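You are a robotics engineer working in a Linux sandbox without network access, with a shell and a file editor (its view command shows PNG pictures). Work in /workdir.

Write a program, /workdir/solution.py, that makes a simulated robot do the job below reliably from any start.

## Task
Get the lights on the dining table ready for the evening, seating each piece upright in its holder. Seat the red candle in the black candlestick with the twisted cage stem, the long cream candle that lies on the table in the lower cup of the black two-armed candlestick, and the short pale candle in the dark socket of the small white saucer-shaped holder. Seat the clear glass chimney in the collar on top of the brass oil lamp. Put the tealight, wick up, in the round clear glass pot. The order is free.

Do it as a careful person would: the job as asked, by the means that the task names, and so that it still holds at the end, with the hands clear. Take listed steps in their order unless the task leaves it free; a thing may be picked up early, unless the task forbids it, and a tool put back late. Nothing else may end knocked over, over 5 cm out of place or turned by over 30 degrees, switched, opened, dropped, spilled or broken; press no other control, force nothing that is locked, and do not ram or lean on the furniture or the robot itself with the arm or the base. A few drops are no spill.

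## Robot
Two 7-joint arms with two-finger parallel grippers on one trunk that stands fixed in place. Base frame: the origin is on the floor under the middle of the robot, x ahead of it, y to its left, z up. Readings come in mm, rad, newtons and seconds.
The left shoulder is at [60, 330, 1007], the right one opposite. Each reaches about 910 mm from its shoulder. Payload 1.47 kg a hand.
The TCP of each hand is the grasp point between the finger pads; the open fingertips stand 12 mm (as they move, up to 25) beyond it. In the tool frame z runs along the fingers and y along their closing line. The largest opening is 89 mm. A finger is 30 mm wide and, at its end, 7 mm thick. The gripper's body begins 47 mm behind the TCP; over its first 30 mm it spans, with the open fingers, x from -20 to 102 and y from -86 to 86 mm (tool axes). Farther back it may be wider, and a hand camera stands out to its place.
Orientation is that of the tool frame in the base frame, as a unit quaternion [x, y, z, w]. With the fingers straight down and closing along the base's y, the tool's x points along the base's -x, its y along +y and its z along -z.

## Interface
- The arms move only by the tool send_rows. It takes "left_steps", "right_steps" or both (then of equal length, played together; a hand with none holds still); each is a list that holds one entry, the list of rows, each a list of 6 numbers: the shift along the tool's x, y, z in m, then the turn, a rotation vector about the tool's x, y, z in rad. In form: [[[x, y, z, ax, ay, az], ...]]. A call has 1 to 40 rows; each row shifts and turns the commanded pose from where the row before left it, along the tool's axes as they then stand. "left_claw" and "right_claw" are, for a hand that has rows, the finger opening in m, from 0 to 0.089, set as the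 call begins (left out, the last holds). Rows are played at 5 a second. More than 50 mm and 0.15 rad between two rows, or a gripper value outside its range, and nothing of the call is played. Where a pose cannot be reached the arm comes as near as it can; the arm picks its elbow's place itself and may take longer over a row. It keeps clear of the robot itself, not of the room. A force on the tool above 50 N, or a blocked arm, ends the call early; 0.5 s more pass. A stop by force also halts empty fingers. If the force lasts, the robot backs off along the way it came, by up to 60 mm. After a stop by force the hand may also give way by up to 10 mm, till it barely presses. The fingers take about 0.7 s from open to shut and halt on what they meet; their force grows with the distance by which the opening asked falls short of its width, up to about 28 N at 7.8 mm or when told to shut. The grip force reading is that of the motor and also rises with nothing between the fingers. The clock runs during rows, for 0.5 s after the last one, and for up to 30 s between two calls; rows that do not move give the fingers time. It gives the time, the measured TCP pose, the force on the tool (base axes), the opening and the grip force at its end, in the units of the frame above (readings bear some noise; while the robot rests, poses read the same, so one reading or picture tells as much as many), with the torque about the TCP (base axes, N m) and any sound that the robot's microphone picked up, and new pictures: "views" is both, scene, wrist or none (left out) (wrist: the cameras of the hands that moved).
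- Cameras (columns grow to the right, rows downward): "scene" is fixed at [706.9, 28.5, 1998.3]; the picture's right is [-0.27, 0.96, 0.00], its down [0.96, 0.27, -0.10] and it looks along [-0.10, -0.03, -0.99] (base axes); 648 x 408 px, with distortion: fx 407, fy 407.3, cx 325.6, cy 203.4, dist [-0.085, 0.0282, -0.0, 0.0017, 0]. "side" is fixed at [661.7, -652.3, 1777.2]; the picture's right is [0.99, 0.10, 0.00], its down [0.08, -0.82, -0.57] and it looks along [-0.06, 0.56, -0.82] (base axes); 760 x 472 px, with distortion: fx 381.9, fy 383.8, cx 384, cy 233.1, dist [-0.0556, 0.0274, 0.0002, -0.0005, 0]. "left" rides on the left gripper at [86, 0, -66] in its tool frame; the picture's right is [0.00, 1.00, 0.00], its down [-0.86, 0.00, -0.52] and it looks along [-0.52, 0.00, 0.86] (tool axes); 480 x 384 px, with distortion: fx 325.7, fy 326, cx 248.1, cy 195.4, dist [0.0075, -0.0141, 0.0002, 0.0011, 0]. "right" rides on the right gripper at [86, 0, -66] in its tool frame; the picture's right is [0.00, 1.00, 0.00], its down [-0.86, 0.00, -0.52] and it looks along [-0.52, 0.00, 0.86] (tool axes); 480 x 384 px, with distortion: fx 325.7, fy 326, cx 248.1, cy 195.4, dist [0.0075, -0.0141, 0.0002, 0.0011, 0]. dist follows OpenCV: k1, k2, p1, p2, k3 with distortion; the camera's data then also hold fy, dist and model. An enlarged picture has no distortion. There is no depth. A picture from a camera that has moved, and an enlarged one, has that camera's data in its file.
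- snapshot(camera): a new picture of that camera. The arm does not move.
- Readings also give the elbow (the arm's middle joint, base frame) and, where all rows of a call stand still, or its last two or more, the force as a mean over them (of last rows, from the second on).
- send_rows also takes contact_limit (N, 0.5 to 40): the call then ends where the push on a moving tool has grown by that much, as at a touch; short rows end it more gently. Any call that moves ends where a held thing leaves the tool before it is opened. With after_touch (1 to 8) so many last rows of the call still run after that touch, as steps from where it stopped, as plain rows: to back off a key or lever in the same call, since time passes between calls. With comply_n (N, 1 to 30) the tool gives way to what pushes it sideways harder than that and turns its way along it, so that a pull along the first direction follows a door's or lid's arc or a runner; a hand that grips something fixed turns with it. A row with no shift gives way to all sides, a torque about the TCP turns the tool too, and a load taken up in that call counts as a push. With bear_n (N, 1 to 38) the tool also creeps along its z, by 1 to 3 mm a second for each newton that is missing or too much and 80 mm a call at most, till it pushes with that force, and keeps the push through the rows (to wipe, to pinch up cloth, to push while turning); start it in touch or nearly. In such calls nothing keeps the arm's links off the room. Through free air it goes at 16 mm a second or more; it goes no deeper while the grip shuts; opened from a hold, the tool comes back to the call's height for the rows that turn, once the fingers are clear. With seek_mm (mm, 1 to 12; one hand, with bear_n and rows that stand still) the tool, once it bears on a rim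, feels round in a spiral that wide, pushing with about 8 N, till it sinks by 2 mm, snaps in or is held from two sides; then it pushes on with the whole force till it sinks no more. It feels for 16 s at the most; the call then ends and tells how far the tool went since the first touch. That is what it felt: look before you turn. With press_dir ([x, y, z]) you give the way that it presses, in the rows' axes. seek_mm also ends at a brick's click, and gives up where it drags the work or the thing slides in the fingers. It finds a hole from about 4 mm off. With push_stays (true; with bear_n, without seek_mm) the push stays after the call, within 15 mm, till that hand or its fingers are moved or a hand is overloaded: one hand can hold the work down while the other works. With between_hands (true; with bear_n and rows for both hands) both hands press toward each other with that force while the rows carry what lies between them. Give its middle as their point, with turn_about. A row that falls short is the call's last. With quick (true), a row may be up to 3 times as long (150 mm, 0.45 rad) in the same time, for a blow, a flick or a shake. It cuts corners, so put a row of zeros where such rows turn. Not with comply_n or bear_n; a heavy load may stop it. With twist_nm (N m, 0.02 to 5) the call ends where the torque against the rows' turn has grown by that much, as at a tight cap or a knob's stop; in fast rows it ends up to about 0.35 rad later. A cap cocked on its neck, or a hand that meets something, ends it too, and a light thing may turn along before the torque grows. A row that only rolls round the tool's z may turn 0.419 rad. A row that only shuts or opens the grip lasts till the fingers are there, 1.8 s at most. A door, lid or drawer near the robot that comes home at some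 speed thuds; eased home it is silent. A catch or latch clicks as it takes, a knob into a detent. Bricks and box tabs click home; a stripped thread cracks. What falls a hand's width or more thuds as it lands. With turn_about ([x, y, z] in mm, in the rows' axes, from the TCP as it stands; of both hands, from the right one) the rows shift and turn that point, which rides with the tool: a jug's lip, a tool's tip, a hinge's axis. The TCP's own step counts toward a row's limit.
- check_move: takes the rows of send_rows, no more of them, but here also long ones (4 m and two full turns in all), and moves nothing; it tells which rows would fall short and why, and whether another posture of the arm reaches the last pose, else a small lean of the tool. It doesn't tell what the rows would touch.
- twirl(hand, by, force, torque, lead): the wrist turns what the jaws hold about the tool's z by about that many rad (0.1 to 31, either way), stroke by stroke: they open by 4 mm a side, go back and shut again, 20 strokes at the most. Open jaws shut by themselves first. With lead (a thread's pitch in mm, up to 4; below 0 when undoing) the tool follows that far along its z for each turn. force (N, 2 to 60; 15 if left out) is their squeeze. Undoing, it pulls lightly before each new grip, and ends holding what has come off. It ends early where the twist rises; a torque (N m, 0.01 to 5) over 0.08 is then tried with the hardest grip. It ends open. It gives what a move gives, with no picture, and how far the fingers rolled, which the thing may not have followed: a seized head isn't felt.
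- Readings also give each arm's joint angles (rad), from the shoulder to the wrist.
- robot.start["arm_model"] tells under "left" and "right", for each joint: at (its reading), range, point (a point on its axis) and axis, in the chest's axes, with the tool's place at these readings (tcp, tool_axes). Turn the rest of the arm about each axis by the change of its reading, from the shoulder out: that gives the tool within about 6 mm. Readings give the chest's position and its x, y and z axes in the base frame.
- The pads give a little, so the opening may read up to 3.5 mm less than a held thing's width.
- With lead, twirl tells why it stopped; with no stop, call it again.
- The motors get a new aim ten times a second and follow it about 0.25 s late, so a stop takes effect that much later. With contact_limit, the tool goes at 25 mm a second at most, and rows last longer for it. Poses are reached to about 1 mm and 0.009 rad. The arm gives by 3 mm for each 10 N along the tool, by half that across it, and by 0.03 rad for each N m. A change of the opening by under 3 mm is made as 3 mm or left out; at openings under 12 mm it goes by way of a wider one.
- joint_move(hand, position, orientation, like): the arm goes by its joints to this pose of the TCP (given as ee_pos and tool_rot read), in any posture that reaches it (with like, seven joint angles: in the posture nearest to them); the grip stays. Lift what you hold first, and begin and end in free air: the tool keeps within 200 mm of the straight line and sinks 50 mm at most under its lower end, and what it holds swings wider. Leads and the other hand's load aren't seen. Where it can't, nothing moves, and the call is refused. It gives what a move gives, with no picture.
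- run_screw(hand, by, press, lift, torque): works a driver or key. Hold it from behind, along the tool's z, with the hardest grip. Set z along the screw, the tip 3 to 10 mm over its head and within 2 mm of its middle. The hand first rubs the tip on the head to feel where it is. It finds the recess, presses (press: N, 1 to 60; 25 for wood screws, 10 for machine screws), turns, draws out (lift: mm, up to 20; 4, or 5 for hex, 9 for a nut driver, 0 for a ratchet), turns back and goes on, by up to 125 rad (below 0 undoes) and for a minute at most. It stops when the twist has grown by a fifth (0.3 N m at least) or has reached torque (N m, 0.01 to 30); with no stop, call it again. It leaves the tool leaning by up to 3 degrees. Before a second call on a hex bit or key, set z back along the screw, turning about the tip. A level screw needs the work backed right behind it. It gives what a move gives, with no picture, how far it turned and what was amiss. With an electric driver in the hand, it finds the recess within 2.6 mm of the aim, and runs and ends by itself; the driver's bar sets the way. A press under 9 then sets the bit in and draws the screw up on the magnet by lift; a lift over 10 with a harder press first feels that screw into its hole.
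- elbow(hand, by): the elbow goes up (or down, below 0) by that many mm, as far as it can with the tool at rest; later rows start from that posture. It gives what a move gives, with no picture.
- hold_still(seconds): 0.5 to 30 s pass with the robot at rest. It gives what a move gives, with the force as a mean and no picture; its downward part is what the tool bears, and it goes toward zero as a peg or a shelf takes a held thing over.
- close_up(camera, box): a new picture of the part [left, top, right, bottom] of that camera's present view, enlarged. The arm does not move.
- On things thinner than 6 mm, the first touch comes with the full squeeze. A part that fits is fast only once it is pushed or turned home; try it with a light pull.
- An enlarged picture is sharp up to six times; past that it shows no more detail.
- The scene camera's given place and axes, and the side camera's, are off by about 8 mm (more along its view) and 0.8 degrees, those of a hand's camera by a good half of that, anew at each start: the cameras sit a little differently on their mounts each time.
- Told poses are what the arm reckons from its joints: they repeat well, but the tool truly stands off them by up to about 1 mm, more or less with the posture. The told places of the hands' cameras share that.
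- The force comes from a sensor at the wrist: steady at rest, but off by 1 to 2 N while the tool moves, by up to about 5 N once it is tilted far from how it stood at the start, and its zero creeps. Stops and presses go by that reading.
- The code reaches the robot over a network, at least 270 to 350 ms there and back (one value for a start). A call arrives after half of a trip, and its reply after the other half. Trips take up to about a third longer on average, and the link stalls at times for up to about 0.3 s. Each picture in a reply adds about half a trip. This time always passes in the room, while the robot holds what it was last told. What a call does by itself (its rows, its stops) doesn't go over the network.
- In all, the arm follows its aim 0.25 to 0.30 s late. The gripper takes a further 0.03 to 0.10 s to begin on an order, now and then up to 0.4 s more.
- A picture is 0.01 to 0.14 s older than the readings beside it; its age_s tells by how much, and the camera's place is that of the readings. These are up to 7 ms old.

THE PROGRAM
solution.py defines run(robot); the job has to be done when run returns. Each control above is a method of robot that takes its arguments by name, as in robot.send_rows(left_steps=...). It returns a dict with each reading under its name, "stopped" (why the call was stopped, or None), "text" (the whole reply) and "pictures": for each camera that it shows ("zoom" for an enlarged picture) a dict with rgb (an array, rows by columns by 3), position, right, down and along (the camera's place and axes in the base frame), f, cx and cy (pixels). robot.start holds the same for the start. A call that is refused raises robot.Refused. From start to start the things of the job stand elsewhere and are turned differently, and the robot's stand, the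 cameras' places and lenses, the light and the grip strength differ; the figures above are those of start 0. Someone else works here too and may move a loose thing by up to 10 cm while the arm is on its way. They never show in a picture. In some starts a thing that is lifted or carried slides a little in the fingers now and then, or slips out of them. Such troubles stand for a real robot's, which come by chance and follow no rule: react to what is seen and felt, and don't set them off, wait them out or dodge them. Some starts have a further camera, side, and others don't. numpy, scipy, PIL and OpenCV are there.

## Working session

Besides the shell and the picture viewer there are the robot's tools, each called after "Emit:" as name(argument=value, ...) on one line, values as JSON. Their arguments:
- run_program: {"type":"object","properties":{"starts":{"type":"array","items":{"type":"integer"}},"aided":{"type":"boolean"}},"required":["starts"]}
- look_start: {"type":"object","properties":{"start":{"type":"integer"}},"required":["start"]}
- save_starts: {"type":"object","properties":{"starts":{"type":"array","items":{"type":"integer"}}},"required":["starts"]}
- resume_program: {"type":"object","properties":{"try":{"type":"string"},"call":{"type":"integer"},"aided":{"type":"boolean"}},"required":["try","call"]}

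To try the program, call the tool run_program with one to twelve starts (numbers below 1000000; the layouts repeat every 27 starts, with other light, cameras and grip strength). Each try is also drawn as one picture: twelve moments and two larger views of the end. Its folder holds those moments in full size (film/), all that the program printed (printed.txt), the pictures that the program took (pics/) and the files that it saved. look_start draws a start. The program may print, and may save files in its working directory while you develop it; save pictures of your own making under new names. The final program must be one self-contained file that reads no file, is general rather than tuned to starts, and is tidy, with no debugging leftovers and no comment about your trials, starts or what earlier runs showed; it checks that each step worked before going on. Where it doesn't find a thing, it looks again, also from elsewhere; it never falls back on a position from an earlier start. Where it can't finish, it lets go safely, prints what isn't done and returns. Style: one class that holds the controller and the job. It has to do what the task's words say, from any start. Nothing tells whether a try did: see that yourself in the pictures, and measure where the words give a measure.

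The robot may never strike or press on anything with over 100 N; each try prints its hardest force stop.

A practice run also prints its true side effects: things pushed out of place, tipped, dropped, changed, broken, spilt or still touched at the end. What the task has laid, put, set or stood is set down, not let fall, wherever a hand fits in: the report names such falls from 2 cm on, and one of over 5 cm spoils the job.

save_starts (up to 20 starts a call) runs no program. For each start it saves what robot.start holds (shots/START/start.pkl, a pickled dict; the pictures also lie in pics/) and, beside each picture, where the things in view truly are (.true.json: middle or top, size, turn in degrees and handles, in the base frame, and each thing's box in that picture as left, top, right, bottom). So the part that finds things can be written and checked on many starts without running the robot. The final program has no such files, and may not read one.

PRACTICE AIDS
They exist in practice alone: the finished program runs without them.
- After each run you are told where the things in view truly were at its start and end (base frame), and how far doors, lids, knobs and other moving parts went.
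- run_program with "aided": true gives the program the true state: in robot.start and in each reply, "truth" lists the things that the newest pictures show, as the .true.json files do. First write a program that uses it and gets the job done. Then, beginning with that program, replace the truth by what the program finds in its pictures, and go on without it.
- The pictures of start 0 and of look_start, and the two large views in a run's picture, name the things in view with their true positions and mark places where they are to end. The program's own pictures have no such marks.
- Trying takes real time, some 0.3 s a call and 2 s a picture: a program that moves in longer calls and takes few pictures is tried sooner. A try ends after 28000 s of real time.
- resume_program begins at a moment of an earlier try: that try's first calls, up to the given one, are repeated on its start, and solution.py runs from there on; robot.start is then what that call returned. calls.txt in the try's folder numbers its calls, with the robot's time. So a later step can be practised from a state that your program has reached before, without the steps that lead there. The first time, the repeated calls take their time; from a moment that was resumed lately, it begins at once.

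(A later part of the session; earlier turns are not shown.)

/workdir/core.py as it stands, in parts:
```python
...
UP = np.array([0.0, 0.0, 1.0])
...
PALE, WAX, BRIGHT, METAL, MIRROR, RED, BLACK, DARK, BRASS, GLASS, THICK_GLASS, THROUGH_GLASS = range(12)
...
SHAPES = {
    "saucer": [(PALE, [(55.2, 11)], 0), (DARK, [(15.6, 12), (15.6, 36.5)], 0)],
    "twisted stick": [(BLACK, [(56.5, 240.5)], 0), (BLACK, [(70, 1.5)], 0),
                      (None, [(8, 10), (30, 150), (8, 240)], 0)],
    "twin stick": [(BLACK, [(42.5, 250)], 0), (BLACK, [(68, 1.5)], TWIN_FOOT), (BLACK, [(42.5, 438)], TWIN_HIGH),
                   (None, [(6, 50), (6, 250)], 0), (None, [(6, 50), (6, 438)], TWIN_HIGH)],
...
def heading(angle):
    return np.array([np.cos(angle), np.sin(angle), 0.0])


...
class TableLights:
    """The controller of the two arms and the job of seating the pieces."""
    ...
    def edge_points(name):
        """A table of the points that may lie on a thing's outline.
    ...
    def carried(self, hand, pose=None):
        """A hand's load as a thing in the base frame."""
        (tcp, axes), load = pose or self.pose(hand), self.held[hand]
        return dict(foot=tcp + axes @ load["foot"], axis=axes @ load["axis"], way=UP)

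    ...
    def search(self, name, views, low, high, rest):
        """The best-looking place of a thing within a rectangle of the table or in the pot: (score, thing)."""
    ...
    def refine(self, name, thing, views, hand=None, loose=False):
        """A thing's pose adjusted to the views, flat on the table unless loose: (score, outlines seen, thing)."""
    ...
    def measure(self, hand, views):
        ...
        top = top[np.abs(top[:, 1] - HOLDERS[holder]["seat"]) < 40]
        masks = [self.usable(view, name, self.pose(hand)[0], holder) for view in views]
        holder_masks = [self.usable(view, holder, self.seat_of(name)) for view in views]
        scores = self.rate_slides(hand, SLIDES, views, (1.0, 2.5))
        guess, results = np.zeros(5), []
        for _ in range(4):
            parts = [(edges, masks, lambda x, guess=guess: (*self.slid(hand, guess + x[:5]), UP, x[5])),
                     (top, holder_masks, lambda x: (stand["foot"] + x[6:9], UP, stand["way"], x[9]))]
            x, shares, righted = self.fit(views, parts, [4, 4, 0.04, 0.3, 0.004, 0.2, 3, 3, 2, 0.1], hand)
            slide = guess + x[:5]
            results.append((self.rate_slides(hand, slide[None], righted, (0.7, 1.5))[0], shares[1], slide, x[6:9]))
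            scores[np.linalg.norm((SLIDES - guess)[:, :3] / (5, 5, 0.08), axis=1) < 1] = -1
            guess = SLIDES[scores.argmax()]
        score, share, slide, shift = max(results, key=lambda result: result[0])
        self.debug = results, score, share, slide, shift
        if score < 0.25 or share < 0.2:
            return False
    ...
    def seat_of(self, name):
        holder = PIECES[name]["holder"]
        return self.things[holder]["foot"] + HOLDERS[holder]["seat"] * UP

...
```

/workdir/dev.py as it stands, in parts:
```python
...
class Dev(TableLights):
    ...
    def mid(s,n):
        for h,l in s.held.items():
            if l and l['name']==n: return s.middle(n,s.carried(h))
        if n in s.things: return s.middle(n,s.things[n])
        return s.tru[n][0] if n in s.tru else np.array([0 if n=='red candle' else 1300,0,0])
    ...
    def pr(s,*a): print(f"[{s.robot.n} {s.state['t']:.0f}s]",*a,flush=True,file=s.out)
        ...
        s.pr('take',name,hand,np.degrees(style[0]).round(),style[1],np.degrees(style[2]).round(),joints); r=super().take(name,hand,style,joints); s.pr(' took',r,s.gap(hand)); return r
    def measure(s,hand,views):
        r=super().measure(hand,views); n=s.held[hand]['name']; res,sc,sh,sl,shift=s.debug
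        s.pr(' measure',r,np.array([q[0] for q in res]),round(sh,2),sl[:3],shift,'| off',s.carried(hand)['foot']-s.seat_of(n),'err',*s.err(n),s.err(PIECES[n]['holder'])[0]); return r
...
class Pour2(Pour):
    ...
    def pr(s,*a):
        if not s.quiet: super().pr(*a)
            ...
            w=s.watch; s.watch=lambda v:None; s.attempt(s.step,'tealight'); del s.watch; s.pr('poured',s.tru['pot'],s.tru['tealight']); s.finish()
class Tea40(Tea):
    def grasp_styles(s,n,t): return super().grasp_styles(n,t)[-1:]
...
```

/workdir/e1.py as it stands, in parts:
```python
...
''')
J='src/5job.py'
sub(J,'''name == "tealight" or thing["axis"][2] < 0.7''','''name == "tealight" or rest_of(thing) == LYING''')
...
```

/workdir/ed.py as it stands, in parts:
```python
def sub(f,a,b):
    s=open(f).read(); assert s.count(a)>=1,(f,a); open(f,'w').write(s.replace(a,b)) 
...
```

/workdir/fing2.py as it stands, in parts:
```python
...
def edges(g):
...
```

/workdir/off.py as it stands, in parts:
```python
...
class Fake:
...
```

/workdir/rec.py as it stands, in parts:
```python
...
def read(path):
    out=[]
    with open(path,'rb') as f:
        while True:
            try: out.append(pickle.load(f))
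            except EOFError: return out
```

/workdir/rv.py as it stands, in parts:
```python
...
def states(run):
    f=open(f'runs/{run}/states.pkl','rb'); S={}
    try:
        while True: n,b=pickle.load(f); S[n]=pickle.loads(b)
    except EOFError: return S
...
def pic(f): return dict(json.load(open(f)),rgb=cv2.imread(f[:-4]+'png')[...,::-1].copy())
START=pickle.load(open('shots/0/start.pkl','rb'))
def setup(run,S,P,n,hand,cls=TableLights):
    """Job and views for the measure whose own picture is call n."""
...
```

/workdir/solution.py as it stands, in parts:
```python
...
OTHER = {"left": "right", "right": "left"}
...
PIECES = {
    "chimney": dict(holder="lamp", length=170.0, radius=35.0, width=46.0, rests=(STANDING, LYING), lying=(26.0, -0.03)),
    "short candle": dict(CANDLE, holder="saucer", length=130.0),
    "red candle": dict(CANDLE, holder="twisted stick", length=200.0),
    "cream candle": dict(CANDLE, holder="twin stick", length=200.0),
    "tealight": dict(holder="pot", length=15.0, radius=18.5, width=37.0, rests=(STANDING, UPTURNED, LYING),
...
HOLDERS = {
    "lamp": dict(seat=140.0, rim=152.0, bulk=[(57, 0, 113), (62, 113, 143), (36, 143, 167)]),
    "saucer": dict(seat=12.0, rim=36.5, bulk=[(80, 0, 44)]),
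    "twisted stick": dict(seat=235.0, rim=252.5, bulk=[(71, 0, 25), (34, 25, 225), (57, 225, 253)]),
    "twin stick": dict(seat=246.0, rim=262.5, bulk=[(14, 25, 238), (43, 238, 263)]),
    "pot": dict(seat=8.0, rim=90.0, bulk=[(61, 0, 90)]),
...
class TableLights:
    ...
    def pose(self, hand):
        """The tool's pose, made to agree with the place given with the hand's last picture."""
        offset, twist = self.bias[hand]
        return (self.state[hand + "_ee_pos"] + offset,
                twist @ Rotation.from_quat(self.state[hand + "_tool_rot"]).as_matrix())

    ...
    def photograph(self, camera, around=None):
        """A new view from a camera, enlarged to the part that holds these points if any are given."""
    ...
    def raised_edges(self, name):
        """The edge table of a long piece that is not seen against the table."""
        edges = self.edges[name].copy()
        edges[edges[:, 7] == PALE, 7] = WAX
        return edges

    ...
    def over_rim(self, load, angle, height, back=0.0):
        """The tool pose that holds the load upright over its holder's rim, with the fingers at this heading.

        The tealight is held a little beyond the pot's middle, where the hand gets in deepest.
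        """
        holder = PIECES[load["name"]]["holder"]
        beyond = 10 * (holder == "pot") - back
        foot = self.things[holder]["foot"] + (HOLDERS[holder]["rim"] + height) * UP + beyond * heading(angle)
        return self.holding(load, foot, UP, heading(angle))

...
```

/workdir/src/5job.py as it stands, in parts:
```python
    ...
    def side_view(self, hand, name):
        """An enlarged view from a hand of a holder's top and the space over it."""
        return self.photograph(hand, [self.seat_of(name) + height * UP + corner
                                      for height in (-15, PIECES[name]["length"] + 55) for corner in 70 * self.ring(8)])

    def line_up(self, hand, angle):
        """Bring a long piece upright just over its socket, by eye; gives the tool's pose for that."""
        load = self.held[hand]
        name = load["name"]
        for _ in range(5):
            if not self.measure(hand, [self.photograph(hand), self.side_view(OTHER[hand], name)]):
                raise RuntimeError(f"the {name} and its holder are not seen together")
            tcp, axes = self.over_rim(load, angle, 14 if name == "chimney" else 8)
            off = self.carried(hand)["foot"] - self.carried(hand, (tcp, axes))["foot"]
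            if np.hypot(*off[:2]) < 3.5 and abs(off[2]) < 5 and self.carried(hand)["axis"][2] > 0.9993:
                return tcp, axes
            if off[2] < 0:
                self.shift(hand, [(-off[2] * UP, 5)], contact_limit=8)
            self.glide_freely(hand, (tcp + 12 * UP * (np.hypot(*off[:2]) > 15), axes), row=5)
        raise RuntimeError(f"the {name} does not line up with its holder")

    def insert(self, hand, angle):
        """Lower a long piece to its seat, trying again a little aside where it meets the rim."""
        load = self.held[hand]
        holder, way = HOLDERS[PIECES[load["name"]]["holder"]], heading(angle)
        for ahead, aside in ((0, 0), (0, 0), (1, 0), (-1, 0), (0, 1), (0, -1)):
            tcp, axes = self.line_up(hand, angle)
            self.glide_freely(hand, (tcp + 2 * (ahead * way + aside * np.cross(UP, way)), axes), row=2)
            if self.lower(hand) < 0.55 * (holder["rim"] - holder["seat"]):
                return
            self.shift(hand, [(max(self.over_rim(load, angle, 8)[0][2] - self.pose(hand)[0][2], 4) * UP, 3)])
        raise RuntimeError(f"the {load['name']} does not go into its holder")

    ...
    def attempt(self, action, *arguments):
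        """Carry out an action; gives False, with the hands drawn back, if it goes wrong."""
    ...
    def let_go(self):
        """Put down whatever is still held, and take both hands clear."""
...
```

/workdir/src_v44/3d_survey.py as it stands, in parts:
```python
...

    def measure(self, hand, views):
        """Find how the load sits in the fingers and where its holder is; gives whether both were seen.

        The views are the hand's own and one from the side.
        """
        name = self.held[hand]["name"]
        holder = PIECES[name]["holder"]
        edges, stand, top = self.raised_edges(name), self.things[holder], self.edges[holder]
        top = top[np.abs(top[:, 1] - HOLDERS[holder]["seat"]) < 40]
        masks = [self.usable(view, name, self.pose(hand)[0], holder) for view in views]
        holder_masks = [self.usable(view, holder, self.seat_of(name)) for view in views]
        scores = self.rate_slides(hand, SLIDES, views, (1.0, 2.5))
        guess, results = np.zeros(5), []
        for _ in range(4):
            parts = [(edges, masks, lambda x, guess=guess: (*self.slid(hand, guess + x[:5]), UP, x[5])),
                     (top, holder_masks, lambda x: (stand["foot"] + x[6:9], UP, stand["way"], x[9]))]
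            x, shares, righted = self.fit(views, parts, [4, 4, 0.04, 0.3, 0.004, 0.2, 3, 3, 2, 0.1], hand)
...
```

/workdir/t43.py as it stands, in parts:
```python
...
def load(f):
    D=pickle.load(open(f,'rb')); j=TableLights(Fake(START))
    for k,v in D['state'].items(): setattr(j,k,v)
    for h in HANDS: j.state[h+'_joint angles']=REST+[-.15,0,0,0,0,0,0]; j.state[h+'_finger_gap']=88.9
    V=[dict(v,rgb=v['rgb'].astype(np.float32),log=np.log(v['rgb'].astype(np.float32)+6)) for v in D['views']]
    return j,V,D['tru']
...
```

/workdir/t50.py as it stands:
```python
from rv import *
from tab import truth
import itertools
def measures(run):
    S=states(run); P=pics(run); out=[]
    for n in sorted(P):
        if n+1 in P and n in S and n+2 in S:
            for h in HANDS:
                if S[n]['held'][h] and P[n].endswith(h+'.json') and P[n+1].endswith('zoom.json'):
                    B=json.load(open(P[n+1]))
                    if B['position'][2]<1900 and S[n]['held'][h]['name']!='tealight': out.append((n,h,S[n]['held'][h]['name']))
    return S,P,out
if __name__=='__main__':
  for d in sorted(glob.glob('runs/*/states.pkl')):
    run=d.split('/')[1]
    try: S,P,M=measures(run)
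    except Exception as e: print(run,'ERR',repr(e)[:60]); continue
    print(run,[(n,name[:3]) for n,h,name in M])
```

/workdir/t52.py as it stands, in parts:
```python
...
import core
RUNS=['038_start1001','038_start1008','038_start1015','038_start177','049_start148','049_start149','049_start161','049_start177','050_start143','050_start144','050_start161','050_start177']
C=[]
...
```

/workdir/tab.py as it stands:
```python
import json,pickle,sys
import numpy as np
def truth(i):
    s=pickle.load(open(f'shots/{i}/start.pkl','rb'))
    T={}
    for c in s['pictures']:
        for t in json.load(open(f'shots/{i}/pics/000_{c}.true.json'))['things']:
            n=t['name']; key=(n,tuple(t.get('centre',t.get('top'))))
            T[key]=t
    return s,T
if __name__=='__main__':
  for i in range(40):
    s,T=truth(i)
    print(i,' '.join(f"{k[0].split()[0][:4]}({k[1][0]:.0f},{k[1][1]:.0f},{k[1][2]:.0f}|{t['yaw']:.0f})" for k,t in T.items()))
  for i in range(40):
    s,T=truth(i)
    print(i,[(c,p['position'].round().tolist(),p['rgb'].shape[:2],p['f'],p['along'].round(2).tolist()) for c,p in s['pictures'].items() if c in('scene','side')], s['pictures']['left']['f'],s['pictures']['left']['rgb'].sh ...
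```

View /workdir/v/c.png

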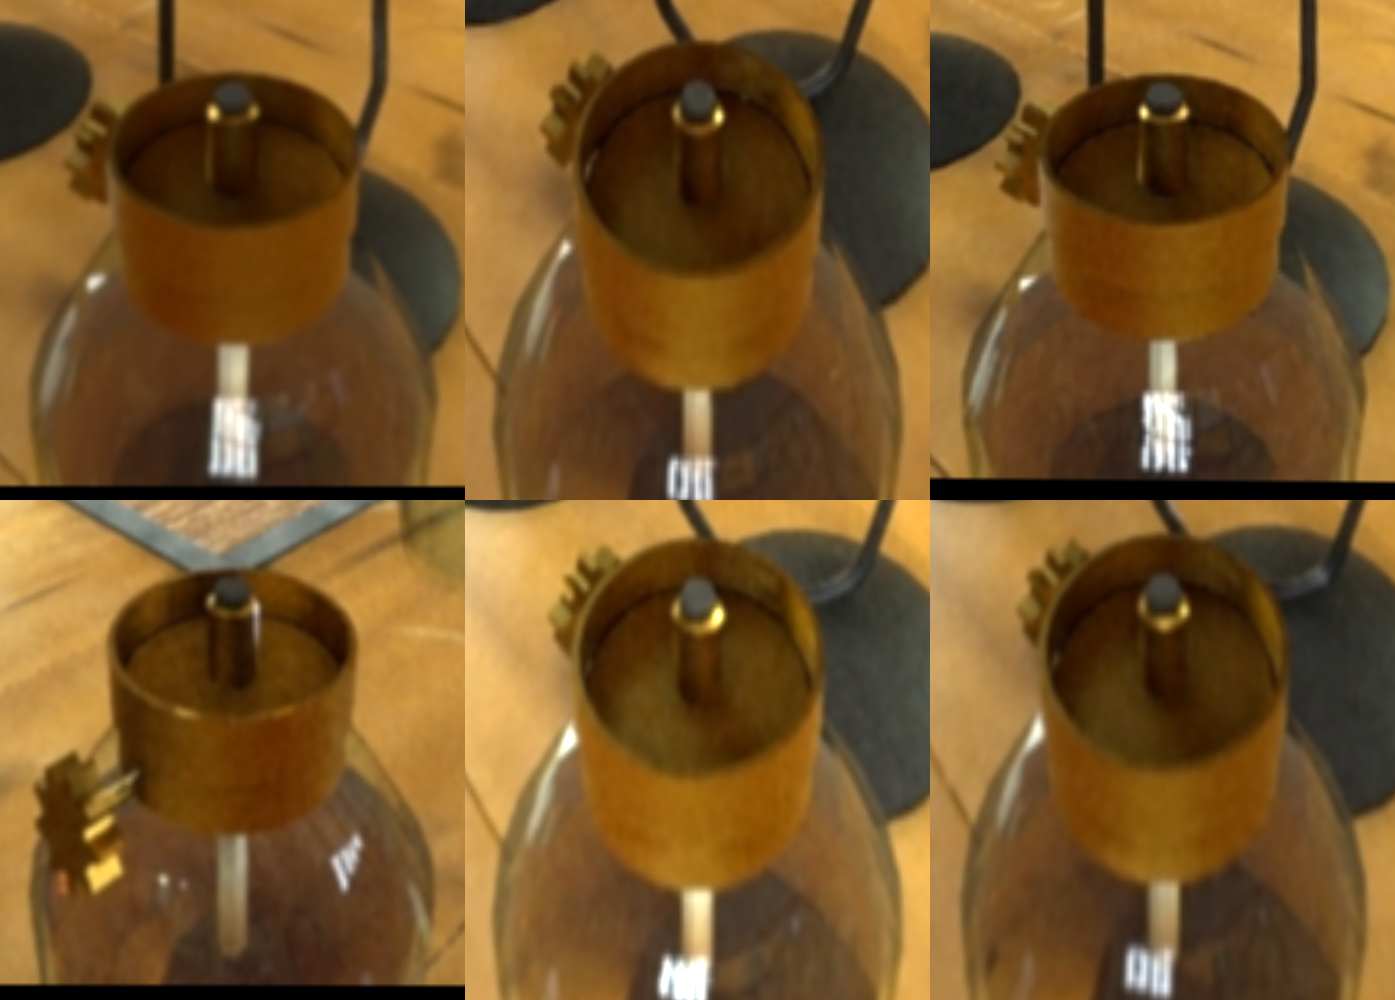

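```bash
cd /workdir && cat > t54.py <<'E'
from rv import *
import core
from tab import truth
C=pickle.load(open('lampviews.pkl','rb'))
for c in C:
    for v in c[4]: v['log']=np.log(v['rgb']+6)
old=list(core.SHAPES['lamp'])
new=old[:2]+[(BRASS,[(33.5,122),(34.7,151.5)],0),(BRASS,[(32.7,151.5)],0),old[4]]
for tag,sh in (('old',old),('new',new)):
    core.SHAPES['lamp']=sh; j=TableLights(Fake(START)); E=[];R=[];W=[]
    for run,n,h,t,V in C:
        T=truth(int(run.split('start')[1])%27)[1]; top=[np.array(k[1]) for k in T if 'lamp' in k[0] and 'top' in T[k]][0]
        sc,seen,t2=j.refine('lamp',t,[V[1]],V[1]['camera']); E.append(t2['foot'][:2]-top[:2]); R.append(sc)
        W.append([max(j.refine('lamp',dict(t2,foot=t2['foot']+d*heading(a)),[V[1]],V[1]['camera'])[0] for a in np.arange(0,6.28,1.57)+.4) for d in (20,35,70)])
    E=np.array(E); print(tag,'err mean',E.mean(0),'sd',E.std(0),'score',np.round(np.percentile(R,[0,50,100]),2),'wrong',np.percentile(W,[50,100],axis=0).round(2).tolist())
E
python3 t54.py
```

```text
old err mean [1.44 0.56] sd [0.73 0.93] score [0.56 0.63 0.77] wrong [[0.51, 0.44, 0.39], [0.58, 0.51, 0.52]]
new err mean [2.04 0.2 ] sd [0.93 1.32] score [0.61 0.7  0.82] wrong [[0.49, 0.42, 0.39], [0.57, 0.51, 0.54]]
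```

```bash
cd /workdir && grep -h "TRUTH moved" runs/0[12]*/dev.txt runs/0[12]*/printed.txt runs/03[13]*/dev.txt 2>/dev/null | python3 -c "
import sys,re,collections
import numpy as np
c=collections.Counter()
for l in sys.stdin:
    m=re.search(r'TRUTH moved (.*?) \[(.*?)\] \[(.*?)\]',l)
    a,b=[np.array(x.split(),float) for x in m.groups()[1:]]
    if np.linalg.norm(a-b)>25 and abs(a[2]-b[2])<3: c[m.group(1)]+=1
print(c)"; grep -l "TRUTH moved \(lamp\|saucer\|tw\|pot\)" runs/*/dev.txt | head -30
```

```text
Counter({'tealight': 12, 'short candle': 6, 'red candle': 4, 'pot': 2, 'chimney': 1})
runs/026_start123/dev.txt
runs/026_start42/dev.txt
runs/026_start69/dev.txt
runs/027_start22/dev.txt
runs/027_start25/dev.txt
runs/028_start123/dev.txt
runs/028_start15/dev.txt
runs/028_start42/dev.txt
runs/028_start69/dev.txt
runs/028_start96/dev.txt
runs/033_start123/dev.txt
runs/042_start177/dev.txt
runs/043_start150/dev.txt
runs/043_start177/dev.txt
```

```bash
cd /workdir && cat > t55.py <<'E'
from t50 import *
import core,textwrap,inspect
src=textwrap.dedent(inspect.getsource(TableLights.measure))
def variant(rng,spread):
    ns=dict(vars(core)); exec(src.replace('< 40]',f'< {rng}]').replace('3, 3, 2, 0.1]',spread+', 0.1]'),ns); return ns['measure']
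old=list(core.SHAPES['lamp']); new=old[:2]+[(BRASS,[(33.5,122),(34.7,151.5)],0),(BRASS,[(32.7,151.5)],0),old[4]]
VAR=[('cur',old,variant(40,'3, 3, 2')),('wide',old,variant(90,'3, 3, 2')),('wide+new',new,variant(90,'3, 3, 2')),('w+n+tight',new,variant(90,'2, 2, 1'))]
RUNS=['038_start1001','038_start1008','038_start1015','038_start177','049_start148','049_start149','049_start161','049_start177','050_start143','050_start144','050_start161','050_start177'][int(sys.argv[1])::2]
for run in RUNS:
    S,P,M=measures(run); T=truth(int(run.split('start')[1])%27)[1]; top=[np.array(k[1]) for k in T if 'lamp' in k[0] and 'top' in T[k]][0]
    M=[m for m in M if m[2]=='chimney'][:7]; anchor=S[M[0][0]]['things']['lamp']
    print(run,'anchor',anchor['foot']+140*UP-top)
    for n,h,name in M:
        j,V=setup(run,S,P,n,h); line=f'  {n}'; load=dict(j.held[h])
        for tag,sh,f in VAR:
            core.SHAPES['lamp']=sh; j.edges['lamp']=j.edge_points('lamp'); j.things['lamp']=dict(anchor); j.held[h]=dict(load)
            r=f(j,h,V); res,sc,share,sl,shift=j.debug
            line+=f' | {tag} {sc:.2f} {share:.2f} {(j.seat_of(name)-top).round(1)}'
        print(line,flush=True)
E
(python3 t55.py 0 > a.txt 2>&1 & python3 t55.py 1 > b.txt 2>&1; wait); cat a.txt b.txt
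```

```text
038_start1001 anchor [-0.01 -1.27 -0.69]
  51 | cur 0.66 0.52 [-0.5  0.6  1.4] | wide 0.65 0.56 [2.  2.6 0.5] | wide+new 0.64 0.62 [2.4 2.9 0.4] | w+n+tight 0.62 0.60 [1.8 1.9 0. ]
  54 | cur 0.63 0.54 [-1.6 -0.4  1.6] | wide 0.63 0.63 [0.2 1.1 1.6] | wide+new 0.63 0.64 [0.  0.7 1.8] | w+n+tight 0.61 0.66 [1.  1.1 0.6]
038_start1015 anchor [-1.61 -0.51 -0.02]
  50 | cur 0.66 0.55 [-1.5 -0.9  0.2] | wide 0.67 0.52 [ 0.   0.6 -0.4] | wide+new 0.67 0.63 [ 1.2  1.1 -0.8] | w+n+tight 0.67 0.61 [ 0.2  0.3 -0.2]
  53 | cur 0.62 0.65 [-0.9  0.4 -0.1] | wide 0.62 0.63 [-0.   0.9 -0.5] | wide+new 0.62 0.60 [ 0.4  1.3 -1.3] | w+n+tight 0.62 0.62 [-0.8  0.  -0.3]
049_start148 anchor [ 0.41  2.   -0.76]
  51 | cur 0.52 0.53 [-0.  -1.   0.4] | wide 0.52 0.49 [ 0.3 -1.5  0. ] | wide+new 0.53 0.70 [ 1.1 -2.3  0.4] | w+n+tight 0.46 0.68 [ 1.  -1.6 -0. ]
  54 | cur 0.46 0.61 [-0.7  0.9  0.4] | wide 0.45 0.57 [-0.6  0.9  0.3] | wide+new 0.46 0.74 [-0.1  0.3  1. ] | w+n+tight 0.44 0.72 [0.2 0.6 0.5]
049_start161 anchor [ 0.81 -1.27 -1.72]
  51 | cur 0.71 0.50 [ 1.4  1.9 -0.4] | wide 0.71 0.60 [ 2.2  2.6 -0.7] | wide+new 0.71 0.64 [ 2.7  2.8 -0.7] | w+n+tight 0.71 0.59 [ 2.5  2.4 -1. ]
  54 | cur 0.53 0.64 [-1.5 -0.1  0.6] | wide 0.55 0.66 [-0.9 -0.1  0.5] | wide+new 0.55 0.68 [-0.7 -0.3  0.6] | w+n+tight 0.53 0.69 [-0.5 -0.4  0.2]
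050_start143 anchor [-0.37 -0.69  0.11]
  50 | cur 0.71 0.58 [-2.3 -0.5  1.9] | wide 0.71 0.54 [0.1 2.3 0.1] | wide+new 0.71 0.61 [ 1.1  2.8 -0.2] | w+n+tight 0.70 0.61 [0.7 2.3 0.2]
  53 | cur 0.59 0.56 [-0.9 -0.1  0.6] | wide 0.61 0.59 [-1.1 -0.1  0.7] | wide+new 0.60 0.66 [-1.3 -0.1  1.2] | w+n+tight 0.61 0.65 [-0.9 -0.3  0.8]
  58 | cur 0.42 0.55 [-1.5 -0.5  0.5] | wide 0.42 0.55 [-0.8 -0.1  0.4] | wide+new 0.44 0.61 [-1.  -0.4  0.7] | w+n+tight 0.43 0.61 [-0.8 -0.5  0.5]
050_start161 anchor [ 0.23 -1.26 -1.5 ]
  51 | cur 0.68 0.52 [ 0.6  1.7 -0.6] | wide 0.68 0.58 [ 1.7  2.6 -0.5] | wide+new 0.68 0.66 [ 1.7  2.6 -0.9] | w+n+tight 0.69 0.64 [ 1.6  2.  -1. ]
  54 | cur 0.55 0.65 [-1.1  0.1  0.7] | wide 0.53 0.59 [-1.1  0.1  0.8] | wide+new 0.54 0.68 [-1.1  0.   1. ] | w+n+tight 0.53 0.66 [-0.6 -0.4  0.3]
038_start1008 anchor [-0.17  0.62 -0.07]
  50 | cur 0.81 0.52 [1.1 1.6 0.3] | wide 0.79 0.59 [ 2.6  2.7 -0.3] | wide+new 0.79 0.66 [ 3.   2.9 -0.7] | w+n+tight 0.78 0.64 [ 2.3  2.2 -0.1]
  53 | cur 0.55 0.54 [-0.   0.5  0.5] | wide 0.55 0.60 [0.1 0.7 0.6] | wide+new 0.55 0.68 [0.2 0.6 0.8] | w+n+tight 0.56 0.68 [0.3 0.5 0.5]
038_start177 anchor [-0.71  1.   -0.16]
  51 | cur 0.53 0.55 [-0.6 -0.1  1.1] | wide 0.53 0.52 [ 0.1 -1.9 -0.2] | wide+new 0.53 0.72 [ 0.8 -2.7  0.2] | w+n+tight 0.52 0.71 [ 0.4 -1.8  0.1]
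  54 | cur 0.51 0.51 [-0.8  0.8 -0.1] | wide 0.49 0.48 [-0.8  0.8 -0.1] | wide+new 0.50 0.67 [-0.7  0.4  0.7] | w+n+tight 0.49 0.67 [-0.6  0.6  0.5]
049_start149 anchor [-0.59 -0.   -1.65]
  50 | cur 0.73 0.61 [-2.2 -0.1 -0.3] | wide 0.73 0.58 [ 0.6  2.5 -1.2] | wide+new 0.73 0.59 [ 0.7  2.6 -1.5] | w+n+tight 0.73 0.61 [ 0.4  2.2 -1.4]
  53 | cur 0.50 0.52 [-1.8  0.  -0.9] | wide 0.50 0.62 [-1.7  0.2 -0.9] | wide+new 0.50 0.66 [-1.8  0.1 -0.6] | w+n+tight 0.50 0.65 [-1.5 -0.1 -0.9]
049_start177 anchor [-0.85  1.04  0.29]
  51 | cur 0.55 0.53 [-0.9 -0.5  0.8] | wide 0.56 0.52 [ 0.2 -2.1 -0.5] | wide+new 0.55 0.66 [ 0.9 -2.6  0.3] | w+n+tight 0.56 0.67 [-0.  -1.6  0.4]
  54 | cur 0.46 0.54 [-1.5  0.3  0.3] | wide 0.47 0.56 [-1.2  0.5  0.2] | wide+new 0.46 0.63 [-1.3 -0.1  1. ] | w+n+tight 0.46 0.62 [-1.3  0.1  0.7]
050_start144 anchor [ 1.47 -0.71 -1.78]
  50 | cur 0.40 0.44 [ 0.3  3.  -1.8] | wide 0.41 0.56 [ 1.8  3.5 -1.6] | wide+new 0.41 0.59 [ 2.   3.6 -2.4] | w+n+tight 0.41 0.60 [ 1.8  2.3 -1.7]
  53 | cur 0.52 0.60 [ 0.5  3.5 -2.1] | wide 0.52 0.60 [-0.3  3.4 -1. ] | wide+new 0.52 0.65 [-0.3  3.6 -1.1] | w+n+tight 0.51 0.65 [ 0.3  2.9 -1.3]
  58 | cur 0.48 0.57 [-0.3  2.7 -1.5] | wide 0.48 0.62 [-0.2  3.  -1.1] | wide+new 0.48 0.65 [ 0.   3.2 -1.3] | w+n+tight 0.46 0.62 [ 0.8  2.6 -1.3]
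  62 | cur 0.45 0.56 [ 0.4  3.5 -1.1] | wide 0.47 0.63 [ 0.3  2.8 -0.6] | wide+new 0.47 0.66 [ 0.4  2.9 -0.9] | w+n+tight 0.47 0.67 [ 0.9  2.4 -1.2]
  65 | cur 0.49 0.59 [ 0.5  3.5 -0.9] | wide 0.49 0.63 [ 0.8  3.4 -0.4] | wide+new 0.49 0.65 [ 0.8  3.4 -0.6] | w+n+tight 0.48 0.65 [ 0.9  2.4 -1.3]
  70 | cur 0.47 0.57 [-0.2  2.7 -1.4] | wide 0.47 0.60 [-0.2  3.1 -1.3] | wide+new 0.47 0.62 [ 0.2  3.5 -1. ] | w+n+tight 0.47 0.61 [ 0.6  2.9 -1.2]
  74 | cur 0.51 0.50 [-0.6  3.7 -1.5] | wide 0.51 0.57 [-0.5  4.1 -0.8] | wide+new 0.51 0.62 [-0.3  4.4 -0.9] | w+n+tight 0.50 0.64 [ 0.2  3.1 -1.3]
050_start177 anchor [-1.09  0.48 -0.25]
  51 | cur 0.52 0.56 [-0.8  0.2  1.7] | wide 0.51 0.54 [ 0.2 -1.9 -0.2] | wide+new 0.50 0.70 [ 1.  -2.7  0.4] | w+n+tight 0.50 0.70 [ 0.5 -1.9  0.3]
  54 | cur 0.43 0.54 [-1.   0.4  0.4] | wide 0.44 0.54 [-0.9  0.4  0.3] | wide+new 0.47 0.67 [-0.1 -0.2  1.2] | w+n+tight 0.48 0.67 [0.2 0.  0.8]
```

```bash
cd /workdir && cat ed.py && python3 - <<'E'
from ed import *
f='src/3d_survey.py'
sub(f,'''    def measure(self, hand, views):
        """Find how the load sits in the fingers and where its holder is; gives whether both were seen.

        The views are the hand's own and one from the side.
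        """''','''    def measure(self, hand, views, stand):
        """Find how the load sits in the fingers and where its holder is; gives whether both were seen.

        The views are the hand's own and one from the side. The holder is looked for close to the given pose.
        """''')
sub(f,'''        edges, stand, top = self.raised_edges(name), self.things[holder], self.edges[holder]
        top = top[np.abs(top[:, 1] - HOLDERS[holder]["seat"]) < 40]''','''        edges, top = self.raised_edges(name), self.edges[holder]
        top = top[np.abs(top[:, 1] - HOLDERS[holder]["seat"]) < 90]''')
f='src/5job.py'
sub(f,'def line_up(self, hand, angle):','def line_up(self, hand, angle, stand):')
sub(f,'self.side_view(OTHER[hand], name)]):','self.side_view(OTHER[hand], name)], stand):')
sub(f,'''        holder, way = HOLDERS[PIECES[load["name"]]["holder"]], heading(angle)
''','''        holder = PIECES[load["name"]]["holder"]
        stand, way = self.things[holder], heading(angle)
''')
sub(f,'tcp, axes = self.line_up(hand, angle)','tcp, axes = self.line_up(hand, angle, stand)')
sub(f,'0.55 * (holder["rim"] - holder["seat"]):','0.55 * (HOLDERS[holder]["rim"] - HOLDERS[holder]["seat"]):')
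f='dev.py'
sub(f,'''    def measure(s,hand,views):
        r=super().measure(hand,views);''','''    def measure(s,hand,views,stand):
        r=super().measure(hand,views,stand);''')
sub(f,'''class Tea40(Tea):''','''class Again(Dev):
    """Goes on from a stored state of an earlier try: resume.txt holds 'run call'."""
    def __init__(s,robot):
        from rv import states
        import os; run,n=open('/workdir/resume.txt').read().split(); k=run.split('start')[1]
        st=pickle.load(open(f'/workdir/shots/{k}/start.pkl','rb')); robot.start={**st,**{k:v for k,v in robot.start.items() if k!='pictures'}}; super().__init__(robot)
        s.robot._f=open('/dev/null','wb')
        for a,b in states(run)[int(n)+1].items(): setattr(s,a,b)
    def lower(s,hand):
        r=super().lower(hand); s.photograph('scene'); s.pr('   true',s.tru[s.held[hand]['name']],'est',s.mid(s.held[hand]['name'])); return r
    def run(s):
        n=next(l['name'] for l in s.held.values() if l)
        for _ in range(5):
            if n not in s.seated: s.attempt(s.step,n)
        s.let_go(); print(s.seated,s.tru[n])
class Tea40(Tea):''')
E
sed -i "s#f=open(f'runs/{run}/states.pkl'#f=open(f'/workdir/runs/{run}/states.pkl'#; s#^START=pickle.load(open('shots#START=pickle.load(open('/workdir/shots#" rv.py
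python3 build.py && sed -n 36,60p runs/050_start144/calls.txt; echo "050_start144 49" > resume.txt; echo Again > mode.txt; cp stub.py solution.py
```

```text
def sub(f,a,b):
    s=open(f).read(); assert s.count(a)>=1,(f,a); open(f,'w').write(s.replace(a,b)) 
def between(f,a,b,new):
    s=open(f).read(); i=s.index(a); k=s.index(b,i) if b else len(s); open(f,'w').write(s[:i]+new+s[k:])
36 90.8 s close_up
37 91.4 s snapshot
38 95.5 s send_rows
39 95.8 s snapshot
40 99.6 s send_rows
41 102.3 s send_rows
42 104.0 s send_rows
43 107.2 s send_rows
44 109.5 s joint_move
45 109.8 s close_up
46 110.3 s close_up
47 111.0 s snapshot
48 117.4 s send_rows
49 119.9 s joint_move
50 120.2 s snapshot
51 120.8 s close_up
52 126.0 s send_rows
53 126.4 s snapshot
54 126.9 s close_up
55 131.1 s send_rows
56 134.6 s send_rows
57 136.1 s send_rows
58 136.5 s snapshot
59 137.1 s close_up
60 141.6 s send_rows
```

Emit:
save_starts(starts=[144,143])

```text
shots/144: start.pkl, pics/000_scene.true.json, pics/000_right.true.json, pics/000_left.true.json, pics/000_side.true.json
shots/143: start.pkl, pics/000_scene.true.json, pics/000_right.true.json, pics/000_left.true.json, pics/000_side.true.json
```

Emit:
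resume_program(try="runs/050_start144", call=49, aided=true)

```text
start 144: the program ran to its end; ended at 181 s after 32 calls; force stops 0; side effects: none; picture: runs/052_start144/film.png
truly, at the start (base frame, mm): spare candle middle [580.0, -70.0, 770.0], turned 180.0 degrees; twisted candlestick socket top [860.0, 250.0, 995.0], turned 180.0 degrees; spare candle middle [660.0, -150.0, 770.0], turned 180.0 degrees; twin candlestick low socket top [834.0, 68.0, 1006.0], turned 180.0 degrees; candle middle [590.0, 295.0, 770.0], turned 180.0 degrees; chamberstick socket top [710.0, 190.0, 772.0], turned 120.0 degrees; lamp chimney middle [660.0, 60.0, 845.0], turned 85.0 degrees; lamp gallery top [740.0, -50.0, 900.0], turned 180.0 degrees; tealight middle [646.0, -418.0, 767.0], turned 133.0 degrees; glass pot top [644.0, -317.0, 768.0], turned -178.0 degrees
truly, at the end (base frame, mm): spare candle middle [580.0, -70.0, 770.0], turned 180.0 degrees; twisted candlestick socket top [860.0, 250.0, 995.0], turned 180.0 degrees; spare candle middle [660.0, -150.0, 770.0], turned 180.0 degrees; twin candlestick low socket top [834.0, 68.0, 1006.0], turned 180.0 degrees; candle middle [590.0, 295.0, 770.0], turned 180.0 degrees; chamberstick socket top [710.0, 190.0, 772.0], turned 120.0 degrees; lamp chimney middle [741.0, -49.0, 985.0], turned 105.0 degrees; lamp gallery top [740.0, -50.0, 900.0], turned 180.0 degrees; tealight middle [646.0, -418.0, 767.0], turned 133.0 degrees; glass pot top [644.0, -317.0, 768.0], turned -178.0 degrees
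truly, parts that move: lamp wick wheel turns from 0 (shut) to 90 (open) degrees: 0 at the start, 0 to 0 on the way, 0 at the end
{'chimney'} (array([741., -49., 985.]), 0, 105.0)
```

```bash
cd /workdir && cut -c1-250 runs/052_start144/dev.txt
```

```text
[5 124s]  relocate lamp False [0.73 2.17] (array([ 1.3, -0.8, -1.8]), 0)
[9 136s]  measure True [0.05 0.45 0.31 0.26] 0.6 [37.73  1.17  0.01] [-0.61  4.02  0.82] | off [ 0.   -1.21 51.25] err [-0.6  1.7  1.3] 1 [ 0.7  3.2 -1. ]
[12 141s]  measure True [0.37 0.4  0.46 0.44] 0.54 [-1.41 -0.87 -0.  ] [-1.3   4.71  0.61] | off [-0.5  -0.47 27.77] err [-1.5  2.6  2.6] 0 [-0.   3.9 -1.2]
[14 149s]   stopped send_rows stopped in row 12 (left hand): the force on the tool changed by as much as 
[14 149s]  lower 14.8 [1.1, 0.1, -0.1]
[15 149s]    true (array([742., -49., 997.]), 0, 106.0) est [740.56 -46.63 998.6 ]
[18 151s]  measure True [0.44 0.44 0.37 0.4 ] 0.6 [ 1.7  -0.88 -0.01] [-2.26  3.77  0.97] | off [ 1.82  0.2  18.61] err [-1.6  2.7  0.8] 0 [-1.   2.9 -0.8]
[22 158s]  measure True [0.45 0.45 0.43 0.34] 0.56 [-0.96 -0.02 -0.01] [-1.05  4.05  1.12] | off [-1.22 -0.36 26.85] err [-1.   2.1  1.2] 0 [ 0.2  3.2 -0.7]
[24 168s]   stopped send_rows stopped in row 20 (left hand): the force on the tool changed by as much as 
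[24 168s]  lower 2.0 [1.3, 0.0, -0.1]
[25 168s]    true (array([742., -49., 985.]), 0, 106.0) est [740.6  -47.51 986.29]
[30 174s]  in_holder chimney True 0.73 1.6 [ 0.19 -1.41 -0.21] [-0.    0.01] (array([741., -49., 985.]), 0, 105.0)
```

```bash
cd /workdir && cat > t56.py <<'E'
from t50 import *
RUNS=['038_start1001','038_start1008','038_start1015','038_start177','049_start148','049_start149','049_start161','050_start143'][int(sys.argv[1])::2]
for run in RUNS:
    S,P,M=measures(run)
    for piece in ('short candle','red candle','cream candle'):
        m=[x for x in M if x[2]==piece]; hold=PIECES[piece]['holder']; anchor=S[m[0][0]]['things'][hold]; n,h,_=m[1]
        out=[]
        for st in (None,anchor):
            j,V=setup(run,S,P,n,h); r=j.measure(h,V,st or j.things[hold]); out.append(j.carried(h)['foot']-j.seat_of(piece))
        print(run,piece,r,np.round(j.debug[1:3],2),'shift',j.debug[4],'diff',out[1]-out[0],flush=True)
E
(python3 t56.py 0 > a.txt 2>&1 & python3 t56.py 1 > b.txt 2>&1; wait); cat a.txt b.txt; cut -c1-230 runs/050_start143/dev.txt | head -60
```

```text
038_start1001 short candle True [0.97 0.93] shift [-0.13  0.31  0.94] diff [-0.    0.02  0.01]
038_start1001 red candle True [0.85 0.92] shift [-0.18  0.48  1.89] diff [-0.02  0.02 -0.01]
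038_start1001 cream candle True [0.85 0.76] shift [-1.09  0.07  2.77] diff [-0.05  0.05 -0.04]
038_start1015 short candle True [0.98 0.9 ] shift [ 0.35 -0.46 -0.98] diff [ 0.01  0.   -0.01]
038_start1015 red candle True [0.78 0.94] shift [ 0.48 -0.31 -0.87] diff [0.01 0.   0.11]
038_start1015 cream candle True [0.79 0.84] shift [0.32 0.1  0.05] diff [ 0.01 -0.   -0.01]
049_start148 short candle True [0.99 0.92] shift [-0.14  0.7   1.48] diff [0.   0.01 0.03]
049_start148 red candle True [0.84 0.88] shift [-0.41  0.31  2.19] diff [-0.03  0.02 -0.05]
049_start148 cream candle True [0.84 0.91] shift [-0.43  0.11  2.98] diff [-0.03 -0.    0.02]
049_start161 short candle True [0.98 0.91] shift [ 0.47 -0.49  1.71] diff [-0.    0.    0.01]
049_start161 red candle True [0.84 0.9 ] shift [-0.44  0.25  2.27] diff [-0.01  0.01 -0.03]
049_start161 cream candle True [0.83 0.86] shift [-0.41  0.13  3.03] diff [-0.06  0.02  0.11]
038_start1008 short candle True [0.97 0.89] shift [ 0.14  0.17 -0.28] diff [ 0.    0.01 -0.01]
038_start1008 red candle True [0.81 0.91] shift [-0.66  0.64  0.12] diff [-0.01 -0.01 -0.03]
038_start1008 cream candle True [0.77 0.98] shift [-0.49  0.11  1.18] diff [-0.08  0.    0.11]
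038_start177 short candle True [0.98 0.94] shift [-0.23 -0.03  0.6 ] diff [-0.02  0.01  0.02]
038_start177 red candle True [0.84 0.93] shift [-0.48  0.28  1.59] diff [-0.    0.02 -0.04]
038_start177 cream candle True [0.82 0.8 ] shift [-0.19  0.18  2.4 ] diff [-0.08  0.01 -0.01]
049_start149 short candle True [0.99 0.92] shift [0.11 0.05 0.88] diff [-0.01  0.    0.02]
049_start149 red candle True [0.84 0.94] shift [ 0.18 -0.35  0.49] diff [ 0.   -0.01 -0.01]
049_start149 cream candle True [0.81 0.81] shift [ 0.04 -0.23  1.64] diff [-0.05 -0.01  0.03]
050_start143 short candle True [0.99 0.88] shift [ 0.24 -0.39  0.47] diff [ 0.02  0.01 -0.02]
050_start143 red candle True [0.81 0.94] shift [-0.15  0.09  0.28] diff [0. 0. 0.]
050_start143 cream candle True [0.82 0.86] shift [-0.83 -1.63  1.55] diff [ 0.07  0.   -0.06]
[243 489s] ---- pour (array([ 783., -331.,  768.]), 0, 55.0)
[245 489s] pinch (np.float64(3.707301308109778), 'right', (np.float64(-0.5020087995093145), -1, np.float64(0.8726646259971648)), array([ 0.27,  0.61, -0.4 ,  1.87, -0.37,  0.02,  0.94]), array([-123.63,   84.94,   -0.  ]))
[254 514s]   stopped send_rows stopped in row 28 (right hand): the held thing left the tool; the commanded
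[254 514s]    out (array([ 791., -327.,  810.]), 1, 147.0) (array([ 696., -286.,  768.]), 0, 58.0) (array([ 705., -283.,  775.]), 0, 139.0)
[262 533s] poured (array([ 696., -286.,  768.]), 0, 58.0) (array([ 705., -283.,  775.]), 0, 139.0)
[291 586s]   find tealight 0.99 (array([ 707.01, -282.29,  775.61]), array([0., 0., 1.])) (array([ 705., -283.,  775.]), 0, 139.0)
[291 586s] looked 760.1 566.0 missing set()
[291 586s] ---- pour (array([ 696., -286.,  768.]), 0, 58.0)
[293 586s] pinch (np.float64(9.815348057155271), 'right', (np.float64(0.07542657326233021), -1, np.float64(0.5235987755982988)), array([ 0.1 ,  0.65, -0.31,  2.17, -0.5 , -0.81,  0.53]), array([ 22.98, 148.23,  -0.  ]))
[316 658s]   stopped send_rows stopped in row 35 (right hand): the force on the tool changed by as much as
[321 663s] poured (array([ 737., -174.,  846.]), 0, 34.0) (array([ 729., -163.,  823.]), 97, -141.0)
[351 716s]   find tealight 0.83 (array([641.31, -39.13, 767.61]), array([ 0.,  0., -1.])) (array([ 729., -163.,  823.]), 97, -141.0)
[351 716s] looked 760.1 566.0 missing set()
[353 716s] direct tealight (np.float64(1.2), 'right')
[353 716s] direct tealight (np.float64(1.87), 'right')
[353 716s] relay (np.float64(3.1), 'left')
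[353 716s] take tealight left 33.0 6 -40.0 [ 0.37  0.85  0.13  2.   -0.24 -0.68 -0.03]
[365 746s]  took True 36.5
[365 746s] lay down left
[368 756s]   stopped send_rows stopped in row 18 (left hand): the force on the tool changed by as much as 
[376 769s] direct tealight (np.float64(1.16), 'right')
[376 769s] direct tealight (np.float64(0.87), 'right')
[376 769s] direct tealight (np.float64(1.16), 'right')
[376 769s] relay (np.float64(4.89), 'right')
[376 769s] take tealight right 25.0 7.5 180.0 [0.23 0.64 0.04 1.72 0.6  0.75 1.39]
[381 779s]  took False 54.0
[384 785s] pinch (np.float64(9.817310029571987), 'right', (np.float64(0.06124052197575023), -1, np.float64(0.5235987755982988)), array([ 0.09,  0.66, -0.32,  2.16, -0.5 , -0.8 ,  0.54]), array([ 25.08, 147.89,  -0.  ]))
[443 918s]   find tealight 0.73 (array([632.33, -98.9 , 778.61]), array([-0.02, -1.  ,  0.  ])) (array([ 632., -100.,  778.]), 90, 1.0)
[443 918s] looked 760.1 566.0 missing set()
[445 918s] direct tealight (np.float64(1.17), 'right')
[445 918s] direct tealight (np.float64(0.87), 'right')
[445 918s] direct tealight (np.float64(1.17), 'right')
[445 918s] relay (np.float64(4.36), 'right')
[445 918s] take tealight right 25.0 7.5 180.0 [0.23 0.64 0.05 1.72 0.6  0.74 1.41]
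[450 958s]  took False 54.0
[453 963s] pinch (np.float64(9.817921083031603), 'right', (np.float64(0.05064125265915195), -1, np.float64(0.5235987755982988)), array([ 0.09,  0.66, -0.32,  2.16, -0.5 , -0.8 ,  0.55]), array([ 26.64, 147.62,  -0.  ]))
[478 1036s]   stopped send_rows stopped in row 36 (right hand): the force on the tool changed by as much as
[513 1096s]   find tealight 0.73 (array([632.53, -98.83, 778.61]), array([-0.03, -1.  ,  0.  ])) (array([ 632., -100.,  778.]), 90, 1.0)
[513 1096s] looked 760.1 566.0 missing set()
[515 1096s] direct tealight (np.float64(1.17), 'right')
[515 1096s] direct tealight (np.float64(0.87), 'right')
[515 1096s] direct tealight (np.float64(1.17), 'right')
[515 1096s] relay (np.float64(4.04), 'right')
[515 1096s] take tealight right 25.0 7.5 180.0 [0.23 0.64 0.05 1.73 0.6  0.73 1.42]
[520 1136s]  took False 53.5
[523 1142s] pinch (np.float64(9.818189059051104), 'right', (np.float64(0.04205406713947326), -1, np.float64(0.5235987755982988)), array([ 0.08,  0.66, -0.33,  2.17, -0.5 , -0.81,  0.55]), array([ 27.91, 147.38,  -0.  ]))
[546 1213s]   stopped send_rows stopped in row 39 (right hand): the force on the tool changed by as much as
[581 1272s]   find tealight 0.73 (array([632.27, -98.93, 778.61]), array([-0.02, -1.  ,  0.  ])) (array([ 632., -100.,  778.]), 90, 1.0)
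[581 1272s] looked 760.1 566.0 missing set()
[583 1272s] direct tealight (np.float64(1.17), 'right')
[583 1272s] direct tealight (np.float64(0.87), 'right')
[583 1272s] direct tealight (np.float64(1.17), 'right')
[583 1272s] relay (np.float64(3.62), 'right')
[583 1272s] take tealight right 25.0 7.5 180.0 [0.23 0.65 0.05 1.72 0.6  0.74 1.41]
[588 1313s]  took False 53.5
[591 1318s] pinch (np.float64(9.819582248093704), 'right', (np.float64(0.030668026712742665), -1, np.float64(0.5235987755982988)), array([ 0.07,  0.66, -0.33,  2.16, -0.51, -0.8 ,  0.55]), array([ 29.59, 147.05,  -0.  ]))
[650 1450s]   find tealight 0.71 (array([632.  , -98.84, 778.61]), array([-0.03, -1.  ,  0.  ])) (array([ 632., -100.,  778.]), 90, 1.0)
[650 1450s] looked 760.1 566.0 missing set()
[652 1450s] direct tealight (np.float64(1.17), 'right')
[652 1450s] direct tealight (np.float64(0.87), 'right')
```

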